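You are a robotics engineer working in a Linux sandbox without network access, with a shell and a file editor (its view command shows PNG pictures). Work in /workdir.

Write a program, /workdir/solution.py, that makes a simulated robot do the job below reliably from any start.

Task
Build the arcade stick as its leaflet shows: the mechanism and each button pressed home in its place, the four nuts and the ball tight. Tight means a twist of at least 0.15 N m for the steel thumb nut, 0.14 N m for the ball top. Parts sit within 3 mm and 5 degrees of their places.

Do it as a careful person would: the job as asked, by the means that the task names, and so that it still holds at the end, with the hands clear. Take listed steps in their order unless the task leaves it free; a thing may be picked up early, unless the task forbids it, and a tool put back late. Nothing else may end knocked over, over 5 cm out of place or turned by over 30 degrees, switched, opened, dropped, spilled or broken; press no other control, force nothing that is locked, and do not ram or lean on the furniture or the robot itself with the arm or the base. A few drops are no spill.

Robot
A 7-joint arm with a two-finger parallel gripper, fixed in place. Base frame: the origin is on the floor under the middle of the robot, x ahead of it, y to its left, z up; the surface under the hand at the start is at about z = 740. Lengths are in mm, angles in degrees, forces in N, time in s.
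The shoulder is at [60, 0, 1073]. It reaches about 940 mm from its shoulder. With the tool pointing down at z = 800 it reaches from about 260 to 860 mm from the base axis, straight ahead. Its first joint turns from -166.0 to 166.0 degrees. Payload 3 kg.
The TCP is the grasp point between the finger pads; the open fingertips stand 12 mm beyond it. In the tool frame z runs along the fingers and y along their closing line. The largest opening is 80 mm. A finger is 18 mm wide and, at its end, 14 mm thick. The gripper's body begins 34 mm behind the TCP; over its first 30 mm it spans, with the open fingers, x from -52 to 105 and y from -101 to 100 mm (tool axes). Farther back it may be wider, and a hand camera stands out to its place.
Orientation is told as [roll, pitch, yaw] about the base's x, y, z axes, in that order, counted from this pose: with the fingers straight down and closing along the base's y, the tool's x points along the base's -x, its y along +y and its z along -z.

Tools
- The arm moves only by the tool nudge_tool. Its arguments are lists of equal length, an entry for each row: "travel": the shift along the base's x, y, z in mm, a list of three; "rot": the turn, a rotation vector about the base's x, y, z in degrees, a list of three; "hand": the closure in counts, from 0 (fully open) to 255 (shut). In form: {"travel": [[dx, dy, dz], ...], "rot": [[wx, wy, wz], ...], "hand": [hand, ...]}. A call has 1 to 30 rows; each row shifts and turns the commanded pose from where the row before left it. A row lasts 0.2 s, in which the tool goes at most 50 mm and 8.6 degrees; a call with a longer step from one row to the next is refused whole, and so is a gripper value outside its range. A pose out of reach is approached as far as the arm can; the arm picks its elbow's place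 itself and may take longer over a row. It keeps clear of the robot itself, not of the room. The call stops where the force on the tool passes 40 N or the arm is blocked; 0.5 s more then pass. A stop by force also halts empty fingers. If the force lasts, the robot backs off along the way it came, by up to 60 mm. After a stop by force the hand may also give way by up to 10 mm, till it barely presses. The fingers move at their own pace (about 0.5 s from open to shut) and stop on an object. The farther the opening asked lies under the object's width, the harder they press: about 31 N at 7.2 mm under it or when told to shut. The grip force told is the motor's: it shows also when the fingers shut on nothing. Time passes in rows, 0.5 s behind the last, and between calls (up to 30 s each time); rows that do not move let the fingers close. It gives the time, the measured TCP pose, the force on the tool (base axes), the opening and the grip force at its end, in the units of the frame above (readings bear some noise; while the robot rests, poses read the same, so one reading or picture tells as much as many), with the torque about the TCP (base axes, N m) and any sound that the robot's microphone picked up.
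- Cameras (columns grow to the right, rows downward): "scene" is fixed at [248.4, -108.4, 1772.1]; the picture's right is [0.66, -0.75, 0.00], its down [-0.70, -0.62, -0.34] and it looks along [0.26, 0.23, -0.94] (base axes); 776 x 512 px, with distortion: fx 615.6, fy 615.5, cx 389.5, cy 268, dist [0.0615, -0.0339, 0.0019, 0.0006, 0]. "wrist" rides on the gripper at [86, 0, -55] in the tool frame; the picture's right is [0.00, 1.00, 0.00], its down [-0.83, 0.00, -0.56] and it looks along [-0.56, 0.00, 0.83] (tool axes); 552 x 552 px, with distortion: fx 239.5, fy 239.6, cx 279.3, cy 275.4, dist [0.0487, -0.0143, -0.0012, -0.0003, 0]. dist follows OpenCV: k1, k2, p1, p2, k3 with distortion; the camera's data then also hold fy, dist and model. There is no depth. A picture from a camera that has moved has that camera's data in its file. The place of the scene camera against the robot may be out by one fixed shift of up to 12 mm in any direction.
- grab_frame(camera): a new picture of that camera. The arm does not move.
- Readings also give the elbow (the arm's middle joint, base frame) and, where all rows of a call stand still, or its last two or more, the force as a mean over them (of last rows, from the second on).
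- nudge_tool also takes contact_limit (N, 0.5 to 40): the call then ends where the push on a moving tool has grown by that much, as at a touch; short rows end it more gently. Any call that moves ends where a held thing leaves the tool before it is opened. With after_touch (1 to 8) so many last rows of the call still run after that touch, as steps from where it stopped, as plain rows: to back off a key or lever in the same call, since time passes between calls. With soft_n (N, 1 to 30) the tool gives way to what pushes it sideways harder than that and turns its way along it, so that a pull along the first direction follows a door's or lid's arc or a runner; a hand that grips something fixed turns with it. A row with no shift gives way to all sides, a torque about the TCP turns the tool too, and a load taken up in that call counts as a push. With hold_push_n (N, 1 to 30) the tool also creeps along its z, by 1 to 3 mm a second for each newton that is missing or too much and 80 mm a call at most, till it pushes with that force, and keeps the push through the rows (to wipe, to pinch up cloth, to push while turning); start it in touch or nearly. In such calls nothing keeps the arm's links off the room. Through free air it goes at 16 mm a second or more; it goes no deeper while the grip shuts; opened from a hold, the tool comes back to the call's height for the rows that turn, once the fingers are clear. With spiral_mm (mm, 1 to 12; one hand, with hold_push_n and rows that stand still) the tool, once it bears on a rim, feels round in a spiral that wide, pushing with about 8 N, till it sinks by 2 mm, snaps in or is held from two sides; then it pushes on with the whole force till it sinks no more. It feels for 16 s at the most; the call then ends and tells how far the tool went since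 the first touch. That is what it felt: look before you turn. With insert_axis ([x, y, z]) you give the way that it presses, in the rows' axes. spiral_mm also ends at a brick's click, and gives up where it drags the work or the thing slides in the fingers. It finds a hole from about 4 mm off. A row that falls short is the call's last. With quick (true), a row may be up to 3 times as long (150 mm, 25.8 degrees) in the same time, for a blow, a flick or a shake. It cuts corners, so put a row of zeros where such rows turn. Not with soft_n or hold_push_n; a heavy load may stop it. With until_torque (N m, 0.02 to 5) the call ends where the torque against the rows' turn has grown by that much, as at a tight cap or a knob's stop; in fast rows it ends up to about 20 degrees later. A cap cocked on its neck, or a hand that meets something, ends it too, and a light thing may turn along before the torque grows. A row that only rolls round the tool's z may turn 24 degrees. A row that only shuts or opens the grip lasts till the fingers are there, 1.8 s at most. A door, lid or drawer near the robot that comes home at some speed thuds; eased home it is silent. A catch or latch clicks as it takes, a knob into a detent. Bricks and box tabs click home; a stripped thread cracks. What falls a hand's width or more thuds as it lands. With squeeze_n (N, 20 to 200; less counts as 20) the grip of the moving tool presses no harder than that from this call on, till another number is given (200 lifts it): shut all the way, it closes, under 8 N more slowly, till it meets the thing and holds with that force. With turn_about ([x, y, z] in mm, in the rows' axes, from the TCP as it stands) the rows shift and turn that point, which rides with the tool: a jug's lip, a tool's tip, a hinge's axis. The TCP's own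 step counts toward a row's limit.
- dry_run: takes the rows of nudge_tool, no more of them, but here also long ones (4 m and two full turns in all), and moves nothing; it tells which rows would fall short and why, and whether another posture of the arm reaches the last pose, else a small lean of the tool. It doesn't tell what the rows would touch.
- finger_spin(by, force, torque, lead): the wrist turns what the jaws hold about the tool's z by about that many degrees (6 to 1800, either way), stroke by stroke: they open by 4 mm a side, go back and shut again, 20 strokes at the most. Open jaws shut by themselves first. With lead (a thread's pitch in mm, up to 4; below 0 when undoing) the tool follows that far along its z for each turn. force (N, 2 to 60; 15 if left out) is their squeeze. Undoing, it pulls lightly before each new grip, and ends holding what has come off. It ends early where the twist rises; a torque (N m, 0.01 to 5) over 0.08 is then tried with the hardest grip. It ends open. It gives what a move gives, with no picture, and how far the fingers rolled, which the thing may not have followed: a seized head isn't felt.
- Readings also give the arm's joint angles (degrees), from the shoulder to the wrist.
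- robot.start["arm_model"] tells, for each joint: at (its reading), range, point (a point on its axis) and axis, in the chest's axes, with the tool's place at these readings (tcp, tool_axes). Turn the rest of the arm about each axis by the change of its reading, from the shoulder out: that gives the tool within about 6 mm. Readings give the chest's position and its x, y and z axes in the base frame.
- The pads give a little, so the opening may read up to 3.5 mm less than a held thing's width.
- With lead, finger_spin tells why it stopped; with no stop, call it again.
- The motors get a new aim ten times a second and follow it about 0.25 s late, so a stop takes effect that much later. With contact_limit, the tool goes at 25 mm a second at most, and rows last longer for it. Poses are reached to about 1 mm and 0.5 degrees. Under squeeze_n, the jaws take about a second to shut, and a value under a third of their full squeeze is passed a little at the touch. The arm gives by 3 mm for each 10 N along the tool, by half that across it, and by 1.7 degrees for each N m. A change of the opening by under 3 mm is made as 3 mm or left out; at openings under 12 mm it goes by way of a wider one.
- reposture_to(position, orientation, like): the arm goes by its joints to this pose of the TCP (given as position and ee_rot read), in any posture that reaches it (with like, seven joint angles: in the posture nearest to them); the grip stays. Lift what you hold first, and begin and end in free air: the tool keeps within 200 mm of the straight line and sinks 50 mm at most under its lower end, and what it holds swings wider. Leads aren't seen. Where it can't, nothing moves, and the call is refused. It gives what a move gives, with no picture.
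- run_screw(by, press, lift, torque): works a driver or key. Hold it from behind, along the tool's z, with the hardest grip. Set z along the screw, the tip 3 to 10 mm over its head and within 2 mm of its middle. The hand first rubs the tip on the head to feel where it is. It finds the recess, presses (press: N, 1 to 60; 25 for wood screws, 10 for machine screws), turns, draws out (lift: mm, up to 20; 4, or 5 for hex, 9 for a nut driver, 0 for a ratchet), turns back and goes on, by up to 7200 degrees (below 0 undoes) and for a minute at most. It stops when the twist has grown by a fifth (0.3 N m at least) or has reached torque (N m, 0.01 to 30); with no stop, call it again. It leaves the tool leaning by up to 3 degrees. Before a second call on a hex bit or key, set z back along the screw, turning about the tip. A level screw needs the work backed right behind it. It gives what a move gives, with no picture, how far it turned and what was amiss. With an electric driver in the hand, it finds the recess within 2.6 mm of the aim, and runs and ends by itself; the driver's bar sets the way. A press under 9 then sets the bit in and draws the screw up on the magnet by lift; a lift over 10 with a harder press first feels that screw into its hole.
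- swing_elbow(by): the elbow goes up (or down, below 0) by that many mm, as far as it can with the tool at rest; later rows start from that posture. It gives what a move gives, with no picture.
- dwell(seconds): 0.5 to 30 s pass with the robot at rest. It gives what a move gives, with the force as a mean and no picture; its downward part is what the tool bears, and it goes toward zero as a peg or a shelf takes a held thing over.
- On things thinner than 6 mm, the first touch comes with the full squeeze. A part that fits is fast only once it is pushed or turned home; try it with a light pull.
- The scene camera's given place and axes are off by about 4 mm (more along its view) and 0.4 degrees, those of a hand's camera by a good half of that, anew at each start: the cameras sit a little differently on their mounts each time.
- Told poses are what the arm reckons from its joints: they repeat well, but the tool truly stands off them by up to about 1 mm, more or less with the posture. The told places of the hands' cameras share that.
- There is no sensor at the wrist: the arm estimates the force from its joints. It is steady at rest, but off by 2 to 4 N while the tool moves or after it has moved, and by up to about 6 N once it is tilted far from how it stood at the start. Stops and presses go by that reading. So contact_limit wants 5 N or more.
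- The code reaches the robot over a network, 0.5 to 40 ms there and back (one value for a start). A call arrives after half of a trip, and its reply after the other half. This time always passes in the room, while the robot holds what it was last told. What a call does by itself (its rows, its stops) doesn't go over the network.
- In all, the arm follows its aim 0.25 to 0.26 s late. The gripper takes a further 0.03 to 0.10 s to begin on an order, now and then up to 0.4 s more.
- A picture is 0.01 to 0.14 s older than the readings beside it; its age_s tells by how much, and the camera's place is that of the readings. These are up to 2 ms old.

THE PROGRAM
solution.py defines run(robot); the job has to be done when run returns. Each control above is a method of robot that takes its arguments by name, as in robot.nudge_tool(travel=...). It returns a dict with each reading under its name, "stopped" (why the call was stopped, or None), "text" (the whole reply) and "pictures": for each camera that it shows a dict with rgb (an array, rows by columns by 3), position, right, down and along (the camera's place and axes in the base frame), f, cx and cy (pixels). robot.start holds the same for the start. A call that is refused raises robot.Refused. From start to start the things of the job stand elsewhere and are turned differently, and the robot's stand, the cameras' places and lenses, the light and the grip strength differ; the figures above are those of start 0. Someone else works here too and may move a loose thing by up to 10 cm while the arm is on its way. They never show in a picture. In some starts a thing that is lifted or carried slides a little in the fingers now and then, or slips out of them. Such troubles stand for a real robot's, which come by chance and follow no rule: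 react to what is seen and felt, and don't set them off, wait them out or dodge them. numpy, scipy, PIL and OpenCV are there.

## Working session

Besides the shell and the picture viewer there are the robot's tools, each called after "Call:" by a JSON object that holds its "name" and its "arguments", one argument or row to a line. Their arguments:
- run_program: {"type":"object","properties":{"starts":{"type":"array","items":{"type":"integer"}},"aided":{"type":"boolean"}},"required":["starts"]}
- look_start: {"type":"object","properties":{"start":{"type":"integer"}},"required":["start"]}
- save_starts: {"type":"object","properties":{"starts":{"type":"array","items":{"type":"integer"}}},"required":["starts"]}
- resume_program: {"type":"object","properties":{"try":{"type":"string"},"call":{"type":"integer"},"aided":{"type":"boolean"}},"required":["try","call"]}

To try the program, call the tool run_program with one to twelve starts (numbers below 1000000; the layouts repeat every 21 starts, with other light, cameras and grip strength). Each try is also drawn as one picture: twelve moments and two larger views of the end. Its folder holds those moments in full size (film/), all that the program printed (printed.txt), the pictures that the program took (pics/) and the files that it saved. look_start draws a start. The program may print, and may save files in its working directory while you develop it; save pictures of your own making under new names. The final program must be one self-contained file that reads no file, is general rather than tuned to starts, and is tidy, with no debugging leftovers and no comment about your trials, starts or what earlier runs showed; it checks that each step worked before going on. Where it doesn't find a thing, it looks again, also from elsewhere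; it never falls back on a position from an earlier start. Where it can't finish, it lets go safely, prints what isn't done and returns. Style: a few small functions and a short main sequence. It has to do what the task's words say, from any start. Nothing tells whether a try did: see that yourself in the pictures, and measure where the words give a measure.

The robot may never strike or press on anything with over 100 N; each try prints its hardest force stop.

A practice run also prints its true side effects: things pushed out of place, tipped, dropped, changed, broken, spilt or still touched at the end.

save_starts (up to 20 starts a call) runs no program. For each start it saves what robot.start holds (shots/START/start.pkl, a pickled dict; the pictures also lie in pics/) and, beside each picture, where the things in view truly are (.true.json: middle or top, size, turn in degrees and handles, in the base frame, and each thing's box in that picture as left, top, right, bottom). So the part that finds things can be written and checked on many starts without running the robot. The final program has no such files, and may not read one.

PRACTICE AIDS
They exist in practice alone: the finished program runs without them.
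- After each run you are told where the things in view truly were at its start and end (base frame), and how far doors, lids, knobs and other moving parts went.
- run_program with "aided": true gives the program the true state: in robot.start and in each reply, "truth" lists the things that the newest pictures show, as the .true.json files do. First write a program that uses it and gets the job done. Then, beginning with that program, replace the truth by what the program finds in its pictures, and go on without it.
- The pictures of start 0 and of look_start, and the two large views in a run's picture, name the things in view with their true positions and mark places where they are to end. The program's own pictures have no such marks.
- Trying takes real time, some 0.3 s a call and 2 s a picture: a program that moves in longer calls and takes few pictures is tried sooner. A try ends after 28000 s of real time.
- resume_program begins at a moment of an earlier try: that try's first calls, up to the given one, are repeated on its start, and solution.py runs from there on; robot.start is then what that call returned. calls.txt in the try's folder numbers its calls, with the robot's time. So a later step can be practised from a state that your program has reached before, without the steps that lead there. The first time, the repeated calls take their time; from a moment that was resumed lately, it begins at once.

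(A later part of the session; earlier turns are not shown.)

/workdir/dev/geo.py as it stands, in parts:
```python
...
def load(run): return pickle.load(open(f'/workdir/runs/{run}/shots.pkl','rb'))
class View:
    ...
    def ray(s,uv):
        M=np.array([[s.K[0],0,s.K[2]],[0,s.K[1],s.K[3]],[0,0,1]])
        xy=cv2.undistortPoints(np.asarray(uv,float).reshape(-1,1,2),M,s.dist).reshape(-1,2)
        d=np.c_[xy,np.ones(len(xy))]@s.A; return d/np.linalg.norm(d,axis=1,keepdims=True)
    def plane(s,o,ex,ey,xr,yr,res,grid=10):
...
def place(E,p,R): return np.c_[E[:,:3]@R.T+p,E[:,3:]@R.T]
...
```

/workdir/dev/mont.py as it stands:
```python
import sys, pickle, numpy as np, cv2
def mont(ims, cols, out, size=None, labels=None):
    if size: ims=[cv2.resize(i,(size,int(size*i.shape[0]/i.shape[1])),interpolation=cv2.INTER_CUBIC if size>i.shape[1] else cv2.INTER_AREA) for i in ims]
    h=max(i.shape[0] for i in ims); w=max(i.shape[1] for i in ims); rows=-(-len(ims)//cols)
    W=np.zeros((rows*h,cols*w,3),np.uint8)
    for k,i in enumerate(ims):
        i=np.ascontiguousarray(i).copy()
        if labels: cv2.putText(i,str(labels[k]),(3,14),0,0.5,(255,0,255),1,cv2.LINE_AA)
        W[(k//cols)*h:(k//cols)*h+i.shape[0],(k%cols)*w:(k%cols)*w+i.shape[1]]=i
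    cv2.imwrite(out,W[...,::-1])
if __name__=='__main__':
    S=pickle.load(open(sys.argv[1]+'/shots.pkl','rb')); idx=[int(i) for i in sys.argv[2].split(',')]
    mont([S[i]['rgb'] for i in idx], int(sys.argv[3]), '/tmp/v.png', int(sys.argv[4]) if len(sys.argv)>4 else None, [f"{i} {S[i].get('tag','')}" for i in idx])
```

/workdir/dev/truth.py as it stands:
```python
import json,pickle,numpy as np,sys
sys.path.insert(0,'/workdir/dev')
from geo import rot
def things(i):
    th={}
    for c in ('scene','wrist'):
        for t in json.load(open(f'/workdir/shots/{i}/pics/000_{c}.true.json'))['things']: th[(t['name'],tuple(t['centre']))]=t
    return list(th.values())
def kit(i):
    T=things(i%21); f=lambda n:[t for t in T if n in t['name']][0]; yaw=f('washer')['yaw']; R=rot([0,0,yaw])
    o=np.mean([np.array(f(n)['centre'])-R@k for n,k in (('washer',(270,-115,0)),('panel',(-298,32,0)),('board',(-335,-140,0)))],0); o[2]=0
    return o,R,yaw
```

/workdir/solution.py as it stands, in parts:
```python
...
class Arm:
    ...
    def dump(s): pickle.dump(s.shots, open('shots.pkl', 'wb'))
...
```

View /tmp/v.png

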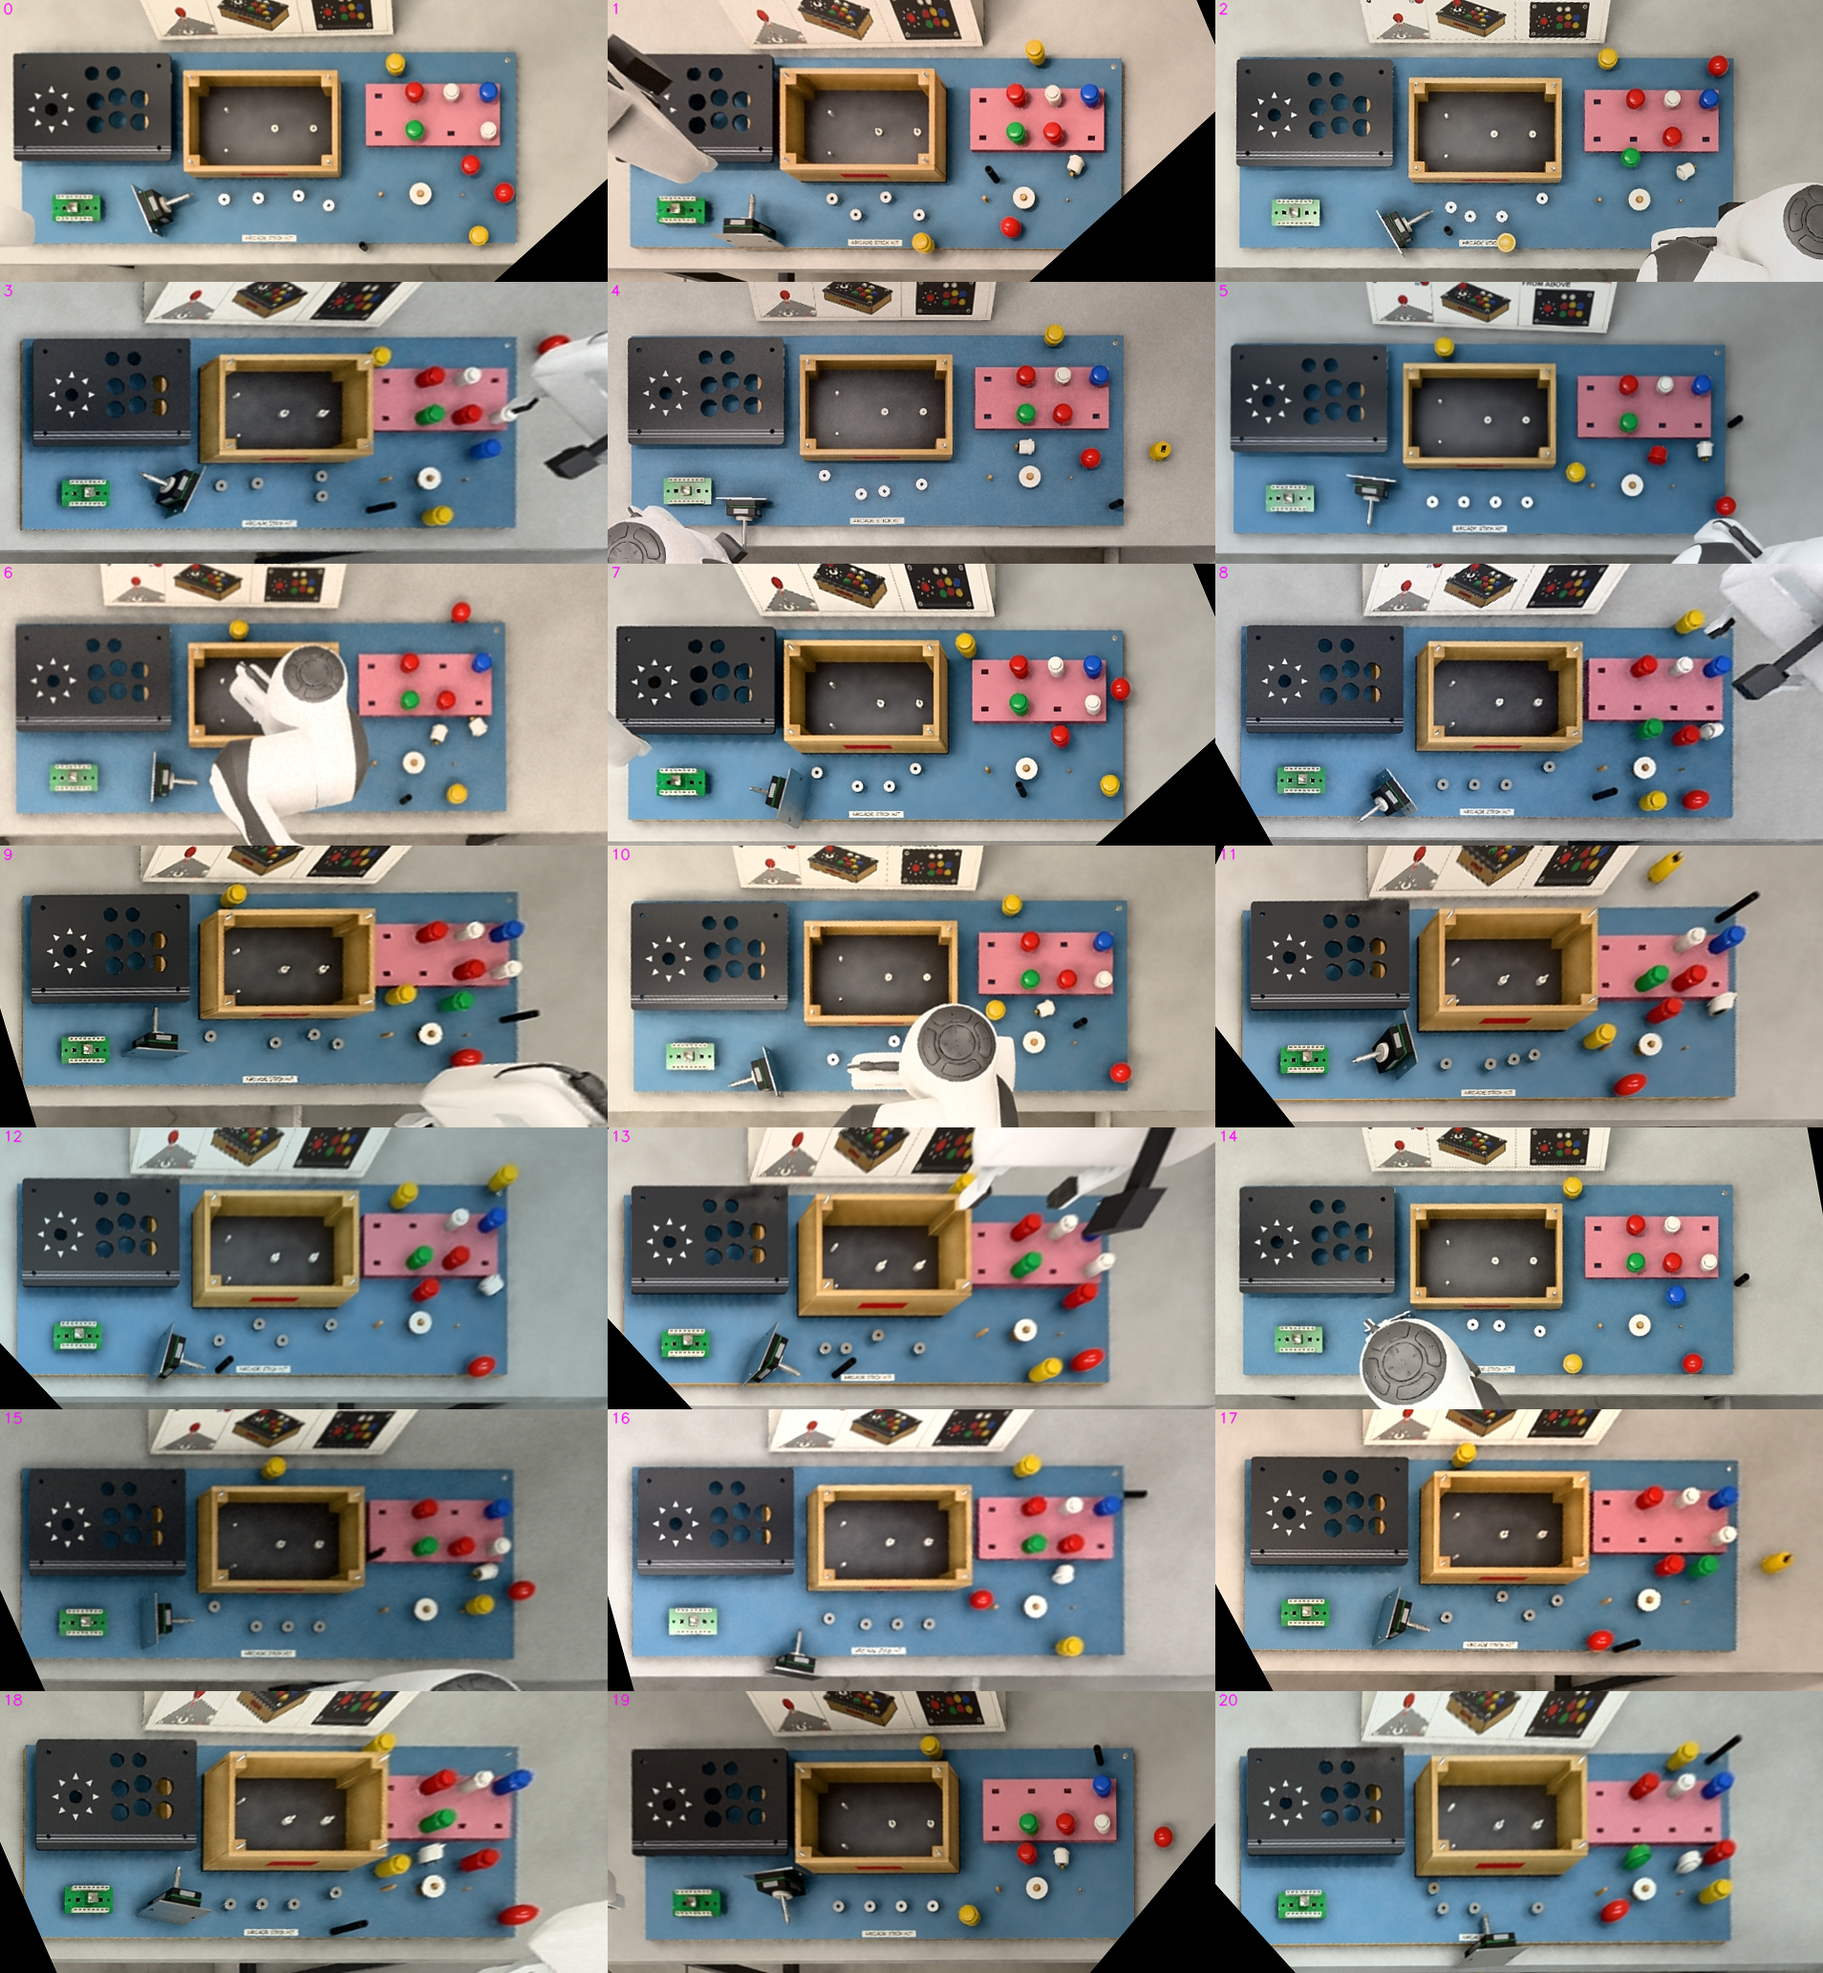

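```bash
cd /workdir
cat > /tmp/b.py <<'E'
import sys; sys.path.insert(0,'/workdir/dev')
from geo import *
S3=load('003_start0');S=load('004_start0'); x=pickle.load(open('/tmp/case.pkl','rb')); cal=np.array([x[f'c{i}'] for i in range(6)])
def K(a,b,z): return np.array([585+b,170-a,z],float)
def side(p,o,zr,half=20,res=0.1,grid=5):
    v=View(p,cal); o=np.array([o[0],o[1],0.]); d=o-v.C; d[2]=0; d/=np.linalg.norm(d); ex=np.array([d[1],-d[0],0])
    return v.plane(o,ex,(0,0,1),(-half,half),zr,res,grid=grid)
ims=[side(S[24],(577,-90),(745,795)),side(S[23],(577,-90),(745,795)),side(S[27],(577,-218),(745,795)),side(S[28],(517,-187),(745,795))]
ims+=[side(S[23],(470,-100),(745,795)),side(S[25],(470,-30),(745,795)),side(S[28],(470,-175),(745,795)),side(S[23],(430,13),(745,795))]
mont(ims,4,'/tmp/v.png')
def tri(obs):
    A=np.zeros((3,3));b=np.zeros(3)
    for v,uv in obs: d=v.ray([uv])[0]; M=np.eye(3)-np.outer(d,d); A+=M; b+=M@v.C
    P=np.linalg.solve(A,b); return np.round([170-P[1],P[0]-585,P[2]],1)
sc=View(pickle.load(open('shots/0/start.pkl','rb'))['pictures']['scene'])
w=View(S3[7],cal)
print('leaflet br',tri([(sc,(559,238)),(w,(82,181))]),'bl',tri([(sc,(381,110)),(w,(459,188))]))
E
python3 /tmp/b.py
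python3 - <<'E'
import sys; sys.path.insert(0,'/workdir/dev')
from geo import *; from truth import *
def tri(obs):
    A=np.zeros((3,3));b=np.zeros(3)
    for i,uv in obs:
        v=View(pickle.load(open(f'/workdir/shots/{i}/start.pkl','rb'))['pictures']['scene']); o,R,_=kit(i); d=v.ray([uv])[0]@R; C=(v.C-o)@R; M=np.eye(3)-np.outer(d,d); A+=M; b+=M@C
    return np.linalg.solve(A,b).round()
print('top right',tri([(0,(666,95)),(2,(360,82)),(3,(274,59)),(6,(357,20)),(12,(317,89))]))
print('top left',tri([(2,(160,143)),(3,(88,157)),(6,(144,94)),(12,(128,168))]))
print('bot right',tri([(0,(559,238)),(6,(385,147)),(4,(491,118))]), 'bot left',tri([(0,(381,110)),(6,(205,213)),(4,(242,119)),(2,(232,310))]))
E
```

```text
leaflet br [218.7 178.5 751.4] bl [-198.3  174.9  753.6]
top right [ 182.  311. 1014.]
top left [-258.  260. 1058.]
bot right [202. 283. 520.] bot left [-234.  179.  737.]
```

View /tmp/v.png

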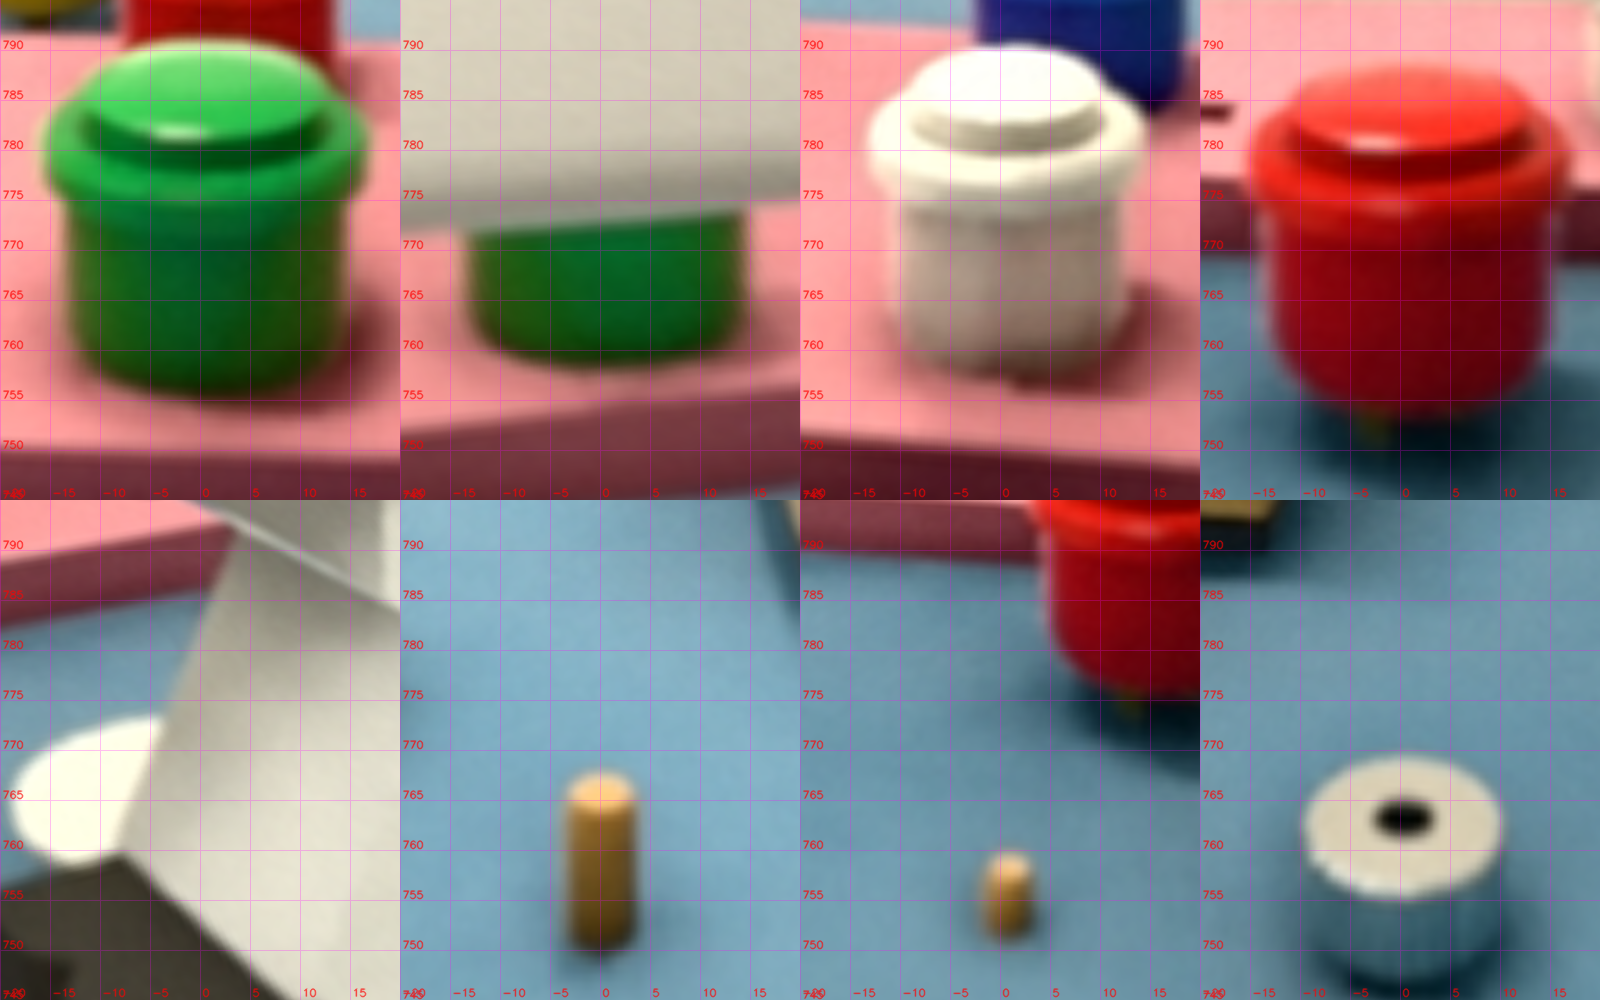

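```bash
cd /workdir
mkdir -p dev/src; cat > dev/src/10_arm.py <<'E'
import cv2
import numpy as np
from scipy.optimize import least_squares
from scipy.spatial.transform import Rotation

UP = np.array([0.0, 0.0, 1.0])


class Failed(Exception):
    """A step could not be done."""


def turn(vector):
    return Rotation.from_rotvec(vector, degrees=True).as_matrix()


def heading(angle):
    return np.array([np.cos(np.radians(angle)), np.sin(np.radians(angle)), 0.0])


def bearing(vector):
    return np.degrees(np.arctan2(vector[1], vector[0]))


def wrap(angle):
    return (angle + 180.0) % 360.0 - 180.0


def pose_at(point, yaw, pitch=0.0, roll=0.0):
    """A tool pose [x, y, z, roll, pitch, yaw]. The camera trails the heading yaw; pitch > 0 raises it."""
    return np.array([*point, roll, pitch, yaw], float)


def tool_axes(pose):
    return Rotation.from_euler("xyz", pose[3:], degrees=True).as_matrix() * [-1.0, 1.0, -1.0]


def backed_off(pose, distance):
    return np.r_[pose[:3] - distance * tool_axes(pose)[:, 2], pose[3:]]


def raised(pose, height):
    return pose + [0, 0, height, 0, 0, 0]


class Kinematics:
    """Tells whether the arm reaches a pose (base frame) with room left in its joints."""

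    def __init__(self, start):
        model, chest = start["arm_model"], np.array(start["chest position"])
        self.zero = np.array(model["at"])
        self.low, self.high = np.array(model["range"]).T
        self.points, self.axes = np.array(model["point"]) + chest, np.array(model["axis"])
        self.tcp, self.tool = np.array(model["tcp"]) + chest, np.array(model["tool_axes"]).T

    def forward(self, joints):
        spin, shift, points, axes = np.eye(3), np.zeros(3), [], []
        steps = turn(self.axes * (joints - self.zero)[:, None])
        for point, axis, step in zip(self.points, self.axes, steps):
            points.append(spin @ point + shift)
            axes.append(spin @ axis)
            spin, shift = spin @ step, shift + spin @ (point - step @ point)
        return spin @ self.tcp + shift, spin @ self.tool, np.array(points), np.array(axes)

    def solve(self, pose):
        """Joint angles, their least distance from a limit, and the wrist's place."""
        side = bearing(pose[:2] - self.points[0, :2])
        joints = np.array([side, 25.0, 0.0, 115.0, 0.0, 40.0, side - pose[5]])
        for share in (0, 0, 0, 0.2, 0.4, 0.6, 0.8, 1, 1, 1, 1, 1, 1):
            tcp, tool, points, axes = self.forward(joints)
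            wanted = tool_axes(pose * [1, 1, 1, share, share, 1])
            error = np.r_[pose[:3] - tcp, 300 * Rotation.from_matrix(wanted @ tool.T).as_rotvec()]
            jacobian = np.vstack([np.cross(axes, tcp - points).T, 300 * axes.T])
            step = np.degrees(jacobian.T @ np.linalg.solve(jacobian @ jacobian.T + 200 * np.eye(6), error))
            joints = joints + step * min(1.0, 30 / (np.abs(step).max() + 1e-9))
        room = min((joints - self.low).min(), (self.high - joints).min())
        return joints, (room if np.linalg.norm(error) < 2 else -90.0), points[5]


class Arm:
    """The robot's controls, with all poses in a frame that lies on the table."""

    def __init__(self, robot):
        self.robot, self.kinematics = robot, Kinematics(robot.start)
        self.origin, self.angle = np.array([0.0, 0.0, 740.0]), 0.0
        self.hand, self.reply = 0, robot.start
        self.base_yaw = bearing(robot.start["position"]) - robot.start["joint angles"][6]
        self.note(robot.start)

    def note(self, reply):
        self.reply = reply
        self.base_yaw += wrap(reply["ee_rot"][2] - self.base_yaw)
        return reply

    @property
    def frame(self):
        return turn(self.angle * UP)

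    @property
    def pose(self):
        point = (np.array(self.reply["position"]) - self.origin) @ self.frame
        return np.r_[point, self.reply["ee_rot"][:2], self.base_yaw - self.angle]

    @property
    def width(self):
        return self.reply["width"]

    def in_base(self, pose):
        return np.r_[self.origin + self.frame @ pose[:3], pose[3:5], pose[5] + self.angle]

    def easy_yaw(self, point):
        """The yaw that leaves the last joint in the middle of its range."""
        return bearing(self.origin + self.frame @ point[:3]) - self.angle + 45.0

    def unwound(self, pose):
        middle = self.easy_yaw(pose)
        return np.r_[pose[:5], middle + wrap(pose[5] - middle)]

    def reach(self, pose):
        _, room, wrist = self.kinematics.solve(self.in_base(pose))
        return room, (wrist - self.origin) @ self.frame

    def rows(self, travel, rot, **options):
        """Runs rows; True where none of them was stopped."""
        travel, rot = np.array(travel) @ self.frame.T, np.array(rot) @ self.frame.T
        for i in range(0, len(travel), 30):
            part = slice(i, i + 30)
            self.note(self.robot.nudge_tool(travel=travel[part].tolist(), rot=rot[part].tolist(),
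                                            hand=[self.hand] * len(travel[part]), **options))
            if self.reply["stopped"]:
                return False
        return True

    def move(self, *poses, step=45.0, **options):
        """Straight lines through the poses, easing into and out of each."""
        path = [self.pose]
        for goal in poses:
            start, change = path[-1], goal - path[-1]
            length = max(np.linalg.norm(change[:3]) / step, np.linalg.norm(change[3:]) / 8.0)
            count = int(np.ceil(length)) + (2 if length > 1.5 and step > 10 else 0)
            weights = np.ones(max(count, 1))
            if count > np.ceil(length):
                weights[[0, -1]] = 0.35
            path += [start + change * share for share in np.cumsum(weights) / weights.sum()]
        axes = [tool_axes(pose) for pose in path]
        rot = [Rotation.from_matrix(b @ a.T).as_rotvec(degrees=True) for a, b in zip(axes, axes[1:])]
        return self.rows(np.diff(np.array(path)[:, :3], axis=0), rot, **options)

    def shift(self, vector, step=20.0, **options):
        count = max(1, int(np.ceil(np.linalg.norm(vector) / step)))
        return self.rows([np.array(vector) / count] * count, np.zeros((count, 3)), **options)

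    def settle(self, pose, within=0.35):
        """Takes up the last fraction of a millimetre."""
        for _ in range(5):
            error = pose - self.pose
            if np.linalg.norm(error[:2]) < within and abs(error[2]) < 2 * within and np.abs(error[3:]).max() < 0.3:
                return
            self.move(self.pose + (0.8 if np.abs(error).max() < 1.5 else 1.0) * error)

    def open(self, width, **options):
        self.hand = int(round(255 * (1 - min(width, 80.0) / 80.0)))
        self.shift([0, 0, 0], **options)

    def shut(self, squeeze=200):
        self.open(0.0, squeeze_n=squeeze)
        return self.width
E
cat > dev/src/20_room.py <<'E'


# Heights above the table and places in the kit's frame: origin under the middle of the case,
# x along the case to the right, y towards the leaflet.
MAT, FLOOR, RIM, TOP = 10.7, 19.5, 63.0, 67.0
STUDS = [(-116, -71), (116, -71), (116, 71), (-116, 71)]


def box_points(low, high, gap=9.0):
    grids = [np.linspace(a, b, max(2, int(np.ceil((b - a) / gap)) + 1)) for a, b in zip(low, high)]
    points = np.stack(np.meshgrid(*grids), -1).reshape(-1, 3)
    return points[((points == low) | (points == high)).any(1)]


HAND = np.vstack([
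    box_points((-20, -102, -60), (20, 102, -34)), box_points((-22, -102, -100), (22, 102, -70), 16),
    box_points((-52, -46, -90), (-31, 46, -55), 12), box_points((-48, -48, -200), (48, 48, -105), 24),
    box_points((-13, -13, -26), (13, 13, 0)) @ turn([0, 34, 0]) + [87, 0, -56]])


def finger_points(width):
    one = np.vstack([box_points((-9, 0, -8), (9, 14, 12), 5), box_points((-10, 8, -22), (10, 22, -8), 7),
                     box_points((-10, 10, -34), (10, 27, -22), 7)]) + [0, width / 2, 0]
    return np.vstack([one, one * [1, -1, 1]])


def block(x, y, half_x, half_y, top, angle=0.0, radius=0.0):
    """An obstacle that stands on the table: a rectangle grown by a radius."""
    return np.array([x, y, half_x, half_y, top, angle, radius], float)


def post(x, y, radius, top):
    return block(x, y, 0, 0, top, radius=radius)


GROUND = [block(0, 0, 3000, 3000, 0), block(-2.5, -35, 433, 166, MAT), block(291, 20, 117, 56, 21)]
FIXTURES = [block(0, 0, 130, 85, RIM), *[post(x, y, 5, 74) for x, y in STUDS],
            post(200, -115, 4, 26), post(270, -115, 7, 32), post(345, -115, 3, 19),
            block(-203, 32, 12, 80, 35), block(-393, 32, 12, 80, 35)]


def gaps(points, blocks):
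    """Each point's distance from the nearest obstacle, the leaflet included."""
    x, y, half_x, half_y, top, angle, radius = np.array(blocks).T[:, :, None]
    dx, dy, c, s = points[:, 0] - x, points[:, 1] - y, np.cos(np.radians(angle)), np.sin(np.radians(angle))
    u, v = np.abs(c * dx + s * dy) - half_x, np.abs(c * dy - s * dx) - half_y
    aside = np.hypot(np.maximum(u, 0), np.maximum(v, 0)) + np.minimum(np.maximum(u, v), 0) - radius
    above = points[:, 2] - top
    distance = np.hypot(np.maximum(aside, 0), np.maximum(above, 0)) + np.minimum(np.maximum(aside, above), 0)
    leaflet = np.maximum.reduce([np.abs(points[:, 0]) - 255, points[:, 2] - 310,
                                 0.91 * (154 - points[:, 1]) + 0.41 * points[:, 2]])
    return np.minimum(distance.min(0), leaflet)
E
cat > dev/build.sh <<'E'
#!/bin/bash
# usage: build.sh [test file]  (a test file overrides run)
cd /workdir; cat dev/src/*.py > solution.py; for f in "$@"; do cat $f >> solution.py; done; python3 -m py_compile solution.py
E
chmod +x dev/build.sh
cat > dev/exp.py <<'E'


import pickle
SHOTS = []
def st(a, tag=''):
    r = a.reply; extra = [l for l in r['text'].split('\n') if l.split(':')[0] not in ('t','position','ee_rot','contact_force','moment','width','finger_force','joint angles','elbow','chest position','chest axes','stops so far') and not l.startswith('joints allow')]
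    print(tag, a.pose.round(1).tolist(), 'F', r['contact_force'], 'M', r['moment'], 'w', r['width'], [e[:150] for e in extra] or '')
def shot(a, tag='', cam='wrist'):
    rep = a.robot.grab_frame(camera=cam); pic = dict(rep['pictures'][cam]); pic.update(tag=tag, pose=a.pose, width=a.width, origin=a.origin, angle=a.angle, truth=rep.get('truth')); SHOTS.append(pic)
    pickle.dump(SHOTS, open('shots.pkl', 'wb')); return pic
def tr(a, name):
    rep = a.robot.grab_frame(camera='wrist')
    out = [(((np.array(t['centre']) - a.origin) @ a.frame).round(0).tolist(), t['yaw'] - a.angle, t['tilt']) for t in rep['truth'] if name in t['name']]
    print('  truth', name, out); return out
def kit0(robot):
    a = Arm(robot); a.origin = np.array([585., 170, 740]); a.angle = -90.0
    if robot.start['width'] < 79: a.hand = 255 if robot.start['finger_force'] > 5 else int(255 * (1 - robot.start['width'] / 80))
    return a
def over(a, pose, h=150):
    pose = a.unwound(pose); p = a.pose.copy(); p[2] = max(p[2], h); q = pose.copy(); q[2] = max(q[2], h)
    a.move(p, q, pose); a.settle(pose); return pose
E
cat > /tmp/t.py <<'E'
def run(robot):
    a = kit0(robot)
    obst = GROUND + FIXTURES + [block(-298, 32, 136, 93, 39), block(-335, -140, 42, 23, 36), post(-76, -124, 10, 22), post(-16, -122, 10, 22)]
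    def clear(pose, w):
        P = np.vstack([HAND, finger_points(w)]) @ tool_axes(pose).T + pose[:3]; return gaps(P, obst).min().round(1)
    az = 23; s = heading(az); g = np.array([-165, -133, 35.]) + 9 * s + [0, 0, -0.6]
    for yaw, pitch in ((az, 0), (az, 15), (az, 30), (az+180, 0), (az+180, -15), (az+180, -25)):
        p = a.unwound(backed_off(pose_at(g, yaw, pitch), 5)); print(p[3:], clear(p, 30), a.reach(p)[0].round())
    for yaw in range(0, 360, 30):
        p = a.unwound(backed_off(pose_at((-200, -140, MAT + 51), yaw, 71), 5)); r, w = a.reach(p); print(p[3:], clear(p, 30), r.round(), w.round())
E
dev/build.sh dev/exp.py /tmp/t.py; python3 -c "
import pickle,solution,time
class R: start=pickle.load(open('shots/0/start.pkl','rb'))
t=time.time(); solution.run(R); print(time.time()-t)"
```

```text
[ 0.  0. 23.] 16.7 12.0
[ 0. 15. 23.] 5.1 35.0
[ 0. 30. 23.] -2.6 40.0
[  0.   0. 203.] 16.7 41.0
[  0. -15. 203.] -2.0 39.0
[  0. -25. 203.] -13.9 40.0
[ 0. 71.  0.] 1.1 10.0 [ -15. -214.  176.]
[ 0. 71. 30.] -11.0 49.0 [-22. -94. 200.]
[ 0. 71. 60.] -14.5 47.0 [-67. -12. 198.]
[ 0. 71. 90.] -3.9 37.0 [-157.   35.  203.]
[  0.  71. 120.] -6.9 24.0 [-270.   19.  212.]
[  0.  71. 150.] -3.1 25.0 [-360.  -72.  212.]
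[  0.  71. 180.] 3.7 38.0 [-376. -184.  203.]
[  0.  71. 210.] -0.1 48.0 [-328. -273.  198.]
[  0.  71. 240.] 19.5 48.0 [-246. -317.  200.]
[  0.  71. 270.] 24.8 8.0 [-122. -327.  168.]
[  0.  71. 300.] 21.4 -38.0 [ -45. -310.   62.]
[  0.  71. 330.] -7.5 -34.0 [ -35. -300.   67.]
0.0613095760345459
```

```bash
cd /workdir; python3 - <<'E'
import re
p='dev/src/10_arm.py'; s=open(p).read()
s=s.replace('''    return Rotation.from_euler("xyz", pose[3:], degrees=True).as_matrix() * [-1.0, 1.0, -1.0]''','''    return Rotation.from_euler("yxz", pose[[4, 3, 5]], degrees=True).as_matrix() * [-1.0, 1.0, -1.0]''')
s=s.replace('''        self.base_yaw += wrap(reply["ee_rot"][2] - self.base_yaw)
''','''        self.pitch, self.roll, yaw = Rotation.from_euler("xyz", reply["ee_rot"], degrees=True).as_euler("yxz", True)
        self.base_yaw += wrap(yaw - self.base_yaw)
''')
s=s.replace('''np.r_[point, self.reply["ee_rot"][:2], self.base_yaw - self.angle]''','''np.r_[point, self.roll, self.pitch, self.base_yaw - self.angle]''')
open(p,'w').write(s)
E
cat > /tmp/t.py <<'E'
def run(robot):
    a = kit0(robot)
    az = 23; s = heading(az); g = np.array([-165, -133, 35.]) + 13 * s + [0, 0, -0.9]
    p = a.unwound(backed_off(pose_at(g, az + 180, -8), 3))
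    over(a, backed_off(p, 60)); a.open(30); shot(a)
    a.move(p, step=10); a.settle(p); st(a, 'at'); a.shut(); st(a, 'shut'); shot(a)
    a.shift([0, 0, 100]); st(a, 'up'); shot(a)
    q = a.unwound(backed_off(pose_at((-200, -150, MAT + 55), 240, 86), 3))
    a.move(raised(q, 70), step=20); st(a, 'turned'); print(a.reply['joint angles']); shot(a)
    a.move(raised(q, 8), step=20); st(a, 'low')
    a.shift([0, 0, -16], step=1.5, contact_limit=6); st(a, 'down'); shot(a); shot(a, cam='scene')
    a.open(30); st(a, 'open'); a.move(backed_off(a.pose, 30), step=15); a.shift([0, 0, 80]); tr(a, 'mech')
    over(a, pose_at((-200, -150, 125), 240)); shot(a)
E
dev/build.sh dev/exp.py /tmp/t.py
```

```text
(no output)
```

Call:
{"name": "run_program", "arguments": {
  "starts": [0],
  "aided": true
}}

```text
start 0: the program ran to its end; ended at 32 s after 30 calls; force stops 0; side effects: none; picture: runs/007_start0/film.png
truly, at the start (base frame, mm): encoder board middle [445.0, 505.0, 769.0], turned -90.0 degrees; control panel middle [617.0, 468.0, 777.0], turned -90.0 degrees; shaft sleeve middle [378.0, 1.0, 760.0], turned 4.0 degrees; dust washer middle [470.0, -100.0, 764.0], turned -90.0 degrees; joystick mechanism middle [452.0, 335.0, 775.0], turned -67.0 degrees; ball top middle [471.0, -247.0, 767.0], turned -75.0 degrees; steel thumb nut middle [461.0, 246.0, 756.0], turned -177.0 degrees; steel thumb nut middle [463.0, 186.0, 756.0], turned 15.0 degrees; steel thumb nut middle [467.0, 115.0, 756.0], turned -125.0 degrees; steel thumb nut middle [450.0, 62.0, 756.0], turned -146.0 degrees; arcade button middle [517.0, -187.0, 768.0], turned -49.0 degrees; arcade button middle [693.0, -57.0, 768.0], turned 8.0 degrees; arcade button middle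 [643.0, -218.0, 770.0], turned -90.0 degrees; arcade button middle [577.0, -90.0, 770.0], turned -90.0 degrees; arcade button middle [643.0, -90.0, 770.0], turned -90.0 degrees; arcade button middle [394.0, -201.0, 768.0], turned -140.0 degrees
truly, at the end (base frame, mm): encoder board middle [445.0, 505.0, 769.0], turned -90.0 degrees; control panel middle [617.0, 468.0, 777.0], turned -90.0 degrees; shaft sleeve middle [378.0, 1.0, 760.0], turned 4.0 degrees; dust washer middle [470.0, -100.0, 764.0], turned -90.0 degrees; joystick mechanism middle [435.0, 370.0, 793.0], turned 150.0 degrees; ball top middle [471.0, -247.0, 767.0], turned -75.0 degrees; steel thumb nut middle [461.0, 246.0, 756.0], turned -177.0 degrees; steel thumb nut middle [463.0, 186.0, 756.0], turned 15.0 degrees; steel thumb nut middle [467.0, 115.0, 756.0], turned -125.0 degrees; steel thumb nut middle [450.0, 62.0, 756.0], turned -146.0 degrees; arcade button middle [517.0, -187.0, 768.0], turned -49.0 degrees; arcade button middle [693.0, -57.0, 768.0], turned 8.0 degrees; arcade button middle [643.0, -218.0, 770.0], turned -90.0 degrees; arcade button middle [577.0, -90.0, 770.0], turned -90.0 degrees; arcade button middle [643.0, -90.0, 770.0], turned -90.0 degrees; arcade button middle [394.0, -201.0, 768.0], turned -140.0 degrees
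at [-152.2, -128.1, 37.2, 0.1, -7.7, 203.3] F [-0.7, 0.4, 0.2] M [-0.02, -0.12, -0.01] w 30.1 
shut [-152.3, -127.8, 37.2, 0.1, -7.7, 203.2] F [-0.1, 0.3, 0.7] M [-0.04, -0.13, -0.01] w 8.2 ['mean force: [-0.3, 0.47, 0.63]']
up [-152.4, -128.2, 136.7, 0.1, -7.6, 203.3] F [1.5, 0.9, -3.6] M [-0.06, -0.01, -0.05] w 8.2 
turned [-202.0, -152.2, 135.8, -0.4, 85.8, 239.9] F [1.5, 1.3, -4.2] M [-0.17, -0.31, -0.42] w 8.2 
[89.9, 36.7, -23.4, 122.4, -72.7, 78.2, -25.5]
low [-201.2, -152.1, 73.5, 0.2, 86.1, 240.3] F [1.9, 0.6, -2.9] M [-0.06, -0.17, -0.26] w 8.2 
down [-201.6, -152.5, 66.4, 0.1, 86.1, 240.3] F [1.8, 2.2, -0.8] M [-0.06, -0.13, -0.39] w 8.2 ["stopped in row 7: the force on the tool changed by as much as was asked; the commanded pose now lies on the row's line, as far along as the tool got"]
open [-201.6, -152.4, 66.4, 0.1, 86.1, 240.3] F [2.1, 2.5, -0.5] M [-0.08, -0.07, -0.39] w 30.2 ['mean force: [2.01, 2.43, -0.53]']
  truth mech [([-200.0, -150.0, 53.0], 240.0, 0)]
```

```bash
cd /workdir
cat > /tmp/t.py <<'E'
def run(robot):
    a = kit0(robot)
    p = over(a, pose_at((-200, -150, 125), 240)); a.open(30)
    p[2] = MAT + 62; a.move(p, step=15); a.settle(p); shot(a, 'pre'); a.shut(); st(a, 'shut'); a.shift([0, 0, 90]); shot(a, 'held')
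    q = over(a, pose_at((-70, -4, FLOOR + 62 + 16), 180), 160); st(a, 'above'); shot(a, 'above')
    a.shift([0, 0, -20], step=1, contact_limit=6); st(a, 'touch'); shot(a, 'touch')
    for n in (8, 15, 22):
        a.rows(np.zeros((6, 3)), np.zeros((6, 3)), hold_push_n=n); st(a, f'push{n}')
    shot(a, 'pushed'); tr(a, 'mech')
    a.shift([0, 0, 5], step=2); st(a, 'relax'); a.open(30); a.shift([0, 0, 80]); tr(a, 'mech')
    # board
    p = over(a, pose_at((-335, -140, 85), 180)); a.open(32); shot(a, 'board')
    p[2] = 25 + 12 + 1.5; a.move(p, step=10); a.settle(p); a.shut(); st(a, 'board'); shot(a, 'bheld'); a.shift([0, 0, 90]); st(a, 'up')
    q = over(a, pose_at((48, 0, 38.5 + 2 + 14), 90), 150); st(a, 'above'); shot(a, 'above')
    a.dump = None
E
dev/build.sh dev/exp.py /tmp/t.py; python3 - <<'E'
import sys; sys.path.insert(0,'/workdir')
from solution import *
for yaw in (0,90):
  for z,w in ((40.5,30),(40.5,56),(46,56)):
    p=pose_at((48,0,z),yaw); P=np.vstack([HAND,finger_points(w)])@tool_axes(p).T+p[:3]
    walls=[block(0,80.5,130,4.5,63),block(0,-80.5,130,4.5,63),block(125.5,0,4.5,85,63),post(-70,-4,5,104),block(-70,-4,21,25,50)]+FIXTURES[1:5]
    print(yaw,z,w,gaps(P,walls).min())
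E
```

```text
0 40.5 30 5.535109256263066
0 40.5 56 5.535109256263066
0 46 56 7.526772119153163
90 40.5 30 11.0
90 40.5 56 11.0
90 46 56 11.0
```

Call:
{"name": "resume_program", "arguments": {
  "try": "007_start0",
  "call": 30,
  "aided": true
}}

```text
start 0: the program ran to its end; ended at 82 s after 49 calls; force stops 2, the hardest at 46 N; side effects: as encoder is still touched; picture: runs/008_start0/film.png
truly, at the start (base frame, mm): encoder board middle [445.0, 505.0, 769.0], turned -90.0 degrees; control panel middle [617.0, 468.0, 777.0], turned -90.0 degrees; shaft sleeve middle [378.0, 1.0, 760.0], turned 4.0 degrees; dust washer middle [470.0, -100.0, 764.0], turned -90.0 degrees; joystick mechanism middle [452.0, 335.0, 775.0], turned -67.0 degrees; ball top middle [471.0, -247.0, 767.0], turned -75.0 degrees; steel thumb nut middle [461.0, 246.0, 756.0], turned -177.0 degrees; steel thumb nut middle [463.0, 186.0, 756.0], turned 15.0 degrees; steel thumb nut middle [467.0, 115.0, 756.0], turned -125.0 degrees; steel thumb nut middle [450.0, 62.0, 756.0], turned -146.0 degrees; arcade button middle [517.0, -187.0, 768.0], turned -49.0 degrees; arcade button middle [693.0, -57.0, 768.0], turned 8.0 degrees; arcade button middle [643.0, -218.0, 770.0], turned -90.0 degrees; arcade button middle [577.0, -90.0, 770.0], turned -90.0 degrees; arcade button middle [643.0, -90.0, 770.0], turned -90.0 degrees; arcade button middle [394.0, -201.0, 768.0], turned -140.0 degrees
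truly, at the end (base frame, mm): encoder board middle [584.0, 121.0, 780.0], turned 180.0 degrees; control panel middle [617.0, 468.0, 777.0], turned -90.0 degrees; shaft sleeve middle [378.0, 1.0, 760.0], turned 4.0 degrees; dust washer middle [470.0, -100.0, 764.0], turned -90.0 degrees; joystick mechanism middle [581.0, 240.0, 801.0], turned 90.0 degrees; ball top middle [471.0, -247.0, 767.0], turned -75.0 degrees; steel thumb nut middle [461.0, 246.0, 756.0], turned -177.0 degrees; steel thumb nut middle [463.0, 186.0, 756.0], turned 15.0 degrees; steel thumb nut middle [467.0, 115.0, 756.0], turned -125.0 degrees; steel thumb nut middle [450.0, 62.0, 756.0], turned -146.0 degrees; arcade button middle [517.0, -187.0, 768.0], turned -49.0 degrees; arcade button middle [693.0, -57.0, 768.0], turned 8.0 degrees; arcade button middle [643.0, -218.0, 770.0], turned -90.0 degrees; arcade button middle [577.0, -90.0, 770.0], turned -90.0 degrees; arcade button middle [643.0, -90.0, 770.0], turned -90.0 degrees; arcade button middle [394.0, -201.0, 768.0], turned -140.0 degrees
shut [-200.1, -150.3, 72.2, 0.3, 0.0, 240.2] F [-0.5, -0.3, 1.5] M [0.05, -0.09, -0.2] w 8.8 ['mean force: [-0.23, -0.29, 1.3]']
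above [-69.8, -3.9, 97.5, -0.2, -0.2, 180.1] F [1.3, -0.4, -1.5] M [0.01, 0.02, -0.14] w 8.8 
touch [-70.2, -3.9, 81.5, -0.2, -0.2, 180.1] F [0.3, 0.3, 0.6] M [-0.03, -0.12, -0.12] w 8.8 ["stopped in row 20: the force on the tool changed by as much as was asked; the commanded pose now lies on the row's line, as far along as the tool got"]
push8 [-70.3, -3.6, 81.4, -0.1, -0.1, 180.1] F [-0.9, -0.2, 4.7] M [-0.06, -0.05, -0.14] w 8.8 ['mean force: [-0.92, -0.19, 5.1]']
push15 [-70.4, -3.4, 81.3, -0.1, -0.1, 180.0] F [-2.7, -0.5, 14.6] M [-0.05, 0.01, -0.12] w 8.8 ['mean force: [-2.17, -0.53, 12.24]']
push22 [-70.2, -4.0, 80.3, -0.2, -0.2, 180.1] F [-7.5, -3.6, 20.2] M [-0.07, -0.02, -0.06] w 8.8 ['mean force: [-6.05, -2.63, 19.11]', 'heard: snap']
  truth mech [([-70.0, -4.0, 61.0], 180.0, 0)]
relax [-70.2, -4.0, 80.3, -0.1, -0.2, 180.1] F [-3.6, -1.9, 9.8] M [0.01, -0.08, -0.08] w 8.8 
  truth mech [([-70.0, -4.0, 61.0], 180.0, 0)]
board [-336.2, -138.6, 43.2, 0.0, -0.1, 180.1] F [-0.4, -1.0, 4.0] M [-0.1, -0.07, -0.03] w 14.9 ['mean force: [-0.73, -1.79, 4.04]']
up [-335.9, -139.8, 131.8, 0.0, -0.1, 180.1] F [0.1, -0.2, -0.2] M [-0.08, -0.02, -0.12] w 14.9 
above [49.0, -0.1, 54.2, 0.0, 0.1, 90.0] F [0.5, 0.2, -0.1] M [-0.11, -0.06, -0.18] w 14.9
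```

```bash
cd /workdir; sed -n 46,70p runs/008_start0/calls.txt | tr '\n' ';'
cat > /tmp/t.py <<'E'
def run(robot):
    a = kit0(robot)
    p = over(a, pose_at((-335, -140, 85), 90)); a.open(28); shot(a, 'board')
    p[2] = 25 + 12 + 2.5; a.move(p, step=10); a.settle(p); a.shut(); st(a, 'board'); shot(a, 'bheld'); a.shift([0, 0, 90]); st(a, 'up')
    q = over(a, pose_at((48, 0, 39.5 + 2 + 14), 90), 150); st(a, 'above'); shot(a, 'above')
    a.shift([0, 0, -20], step=1, contact_limit=6); st(a, 'touch'); shot(a, 'touch')
    a.rows(np.zeros((6, 3)), np.zeros((6, 3)), hold_push_n=12); st(a, f'push')
    a.shift([0, 0, 3], step=2); a.open(28); a.shift([0, 0, 80]); tr(a, 'board'); shot(a, 'done')
    # panel
    p = over(a, pose_at((-298 + 6, 32 - 10, 85), 180)); a.open(26); shot(a, 'panel')
    p[2] = 37 + 4; a.move(p, step=5, contact_limit=8); a.settle(p); st(a, 'in'); shot(a, 'in'); a.shut(); st(a, 'shut'); shot(a, 'pheld'); a.shift([0, 0, 20], step=5); st(a, 'up'); shot(a, 'up')
    q = p.copy(); q[2] = 135; a.move(q, step=15); q[:2] = 6, -10; a.move(q, step=25); a.settle(q); st(a, 'above'); shot(a, 'above'); tr(a, 'panel')
    q[2] = 85; a.move(q, step=10); a.settle(q); st(a, 'above2'); shot(a, 'above2'); shot(a, cam='scene')
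    a.shift([0, 0, -20], step=1, contact_limit=6); st(a, 'touch'); shot(a, 'touch'); tr(a, 'panel')
E
dev/build.sh dev/exp.py /tmp/t.py
```

```text
46 48.9 s grab_frame;47 50.6 s nudge_tool;48 52.3 s nudge_tool;49 54.0 s nudge_tool;50 54.0 s grab_frame;51 54.0 s grab_frame;52 55.1 s nudge_tool;53 56.9 s nudge_tool;54 58.2 s nudge_tool;55 58.2 s grab_frame;56 61.1 s nudge_tool;57 61.8 s nudge_tool;58 62.5 s nudge_tool;59 63.3 s nudge_tool;60 64.0 s nudge_tool;61 64.7 s nudge_tool;62 65.9 s nudge_tool;63 65.9 s grab_frame;64 67.6 s nudge_tool;65 68.3 s nudge_tool;66 69.0 s nudge_tool;67 69.7 s nudge_tool;68 70.4 s nudge_tool;69 71.2 s nudge_tool;70 72.2 s nudge_tool;
```

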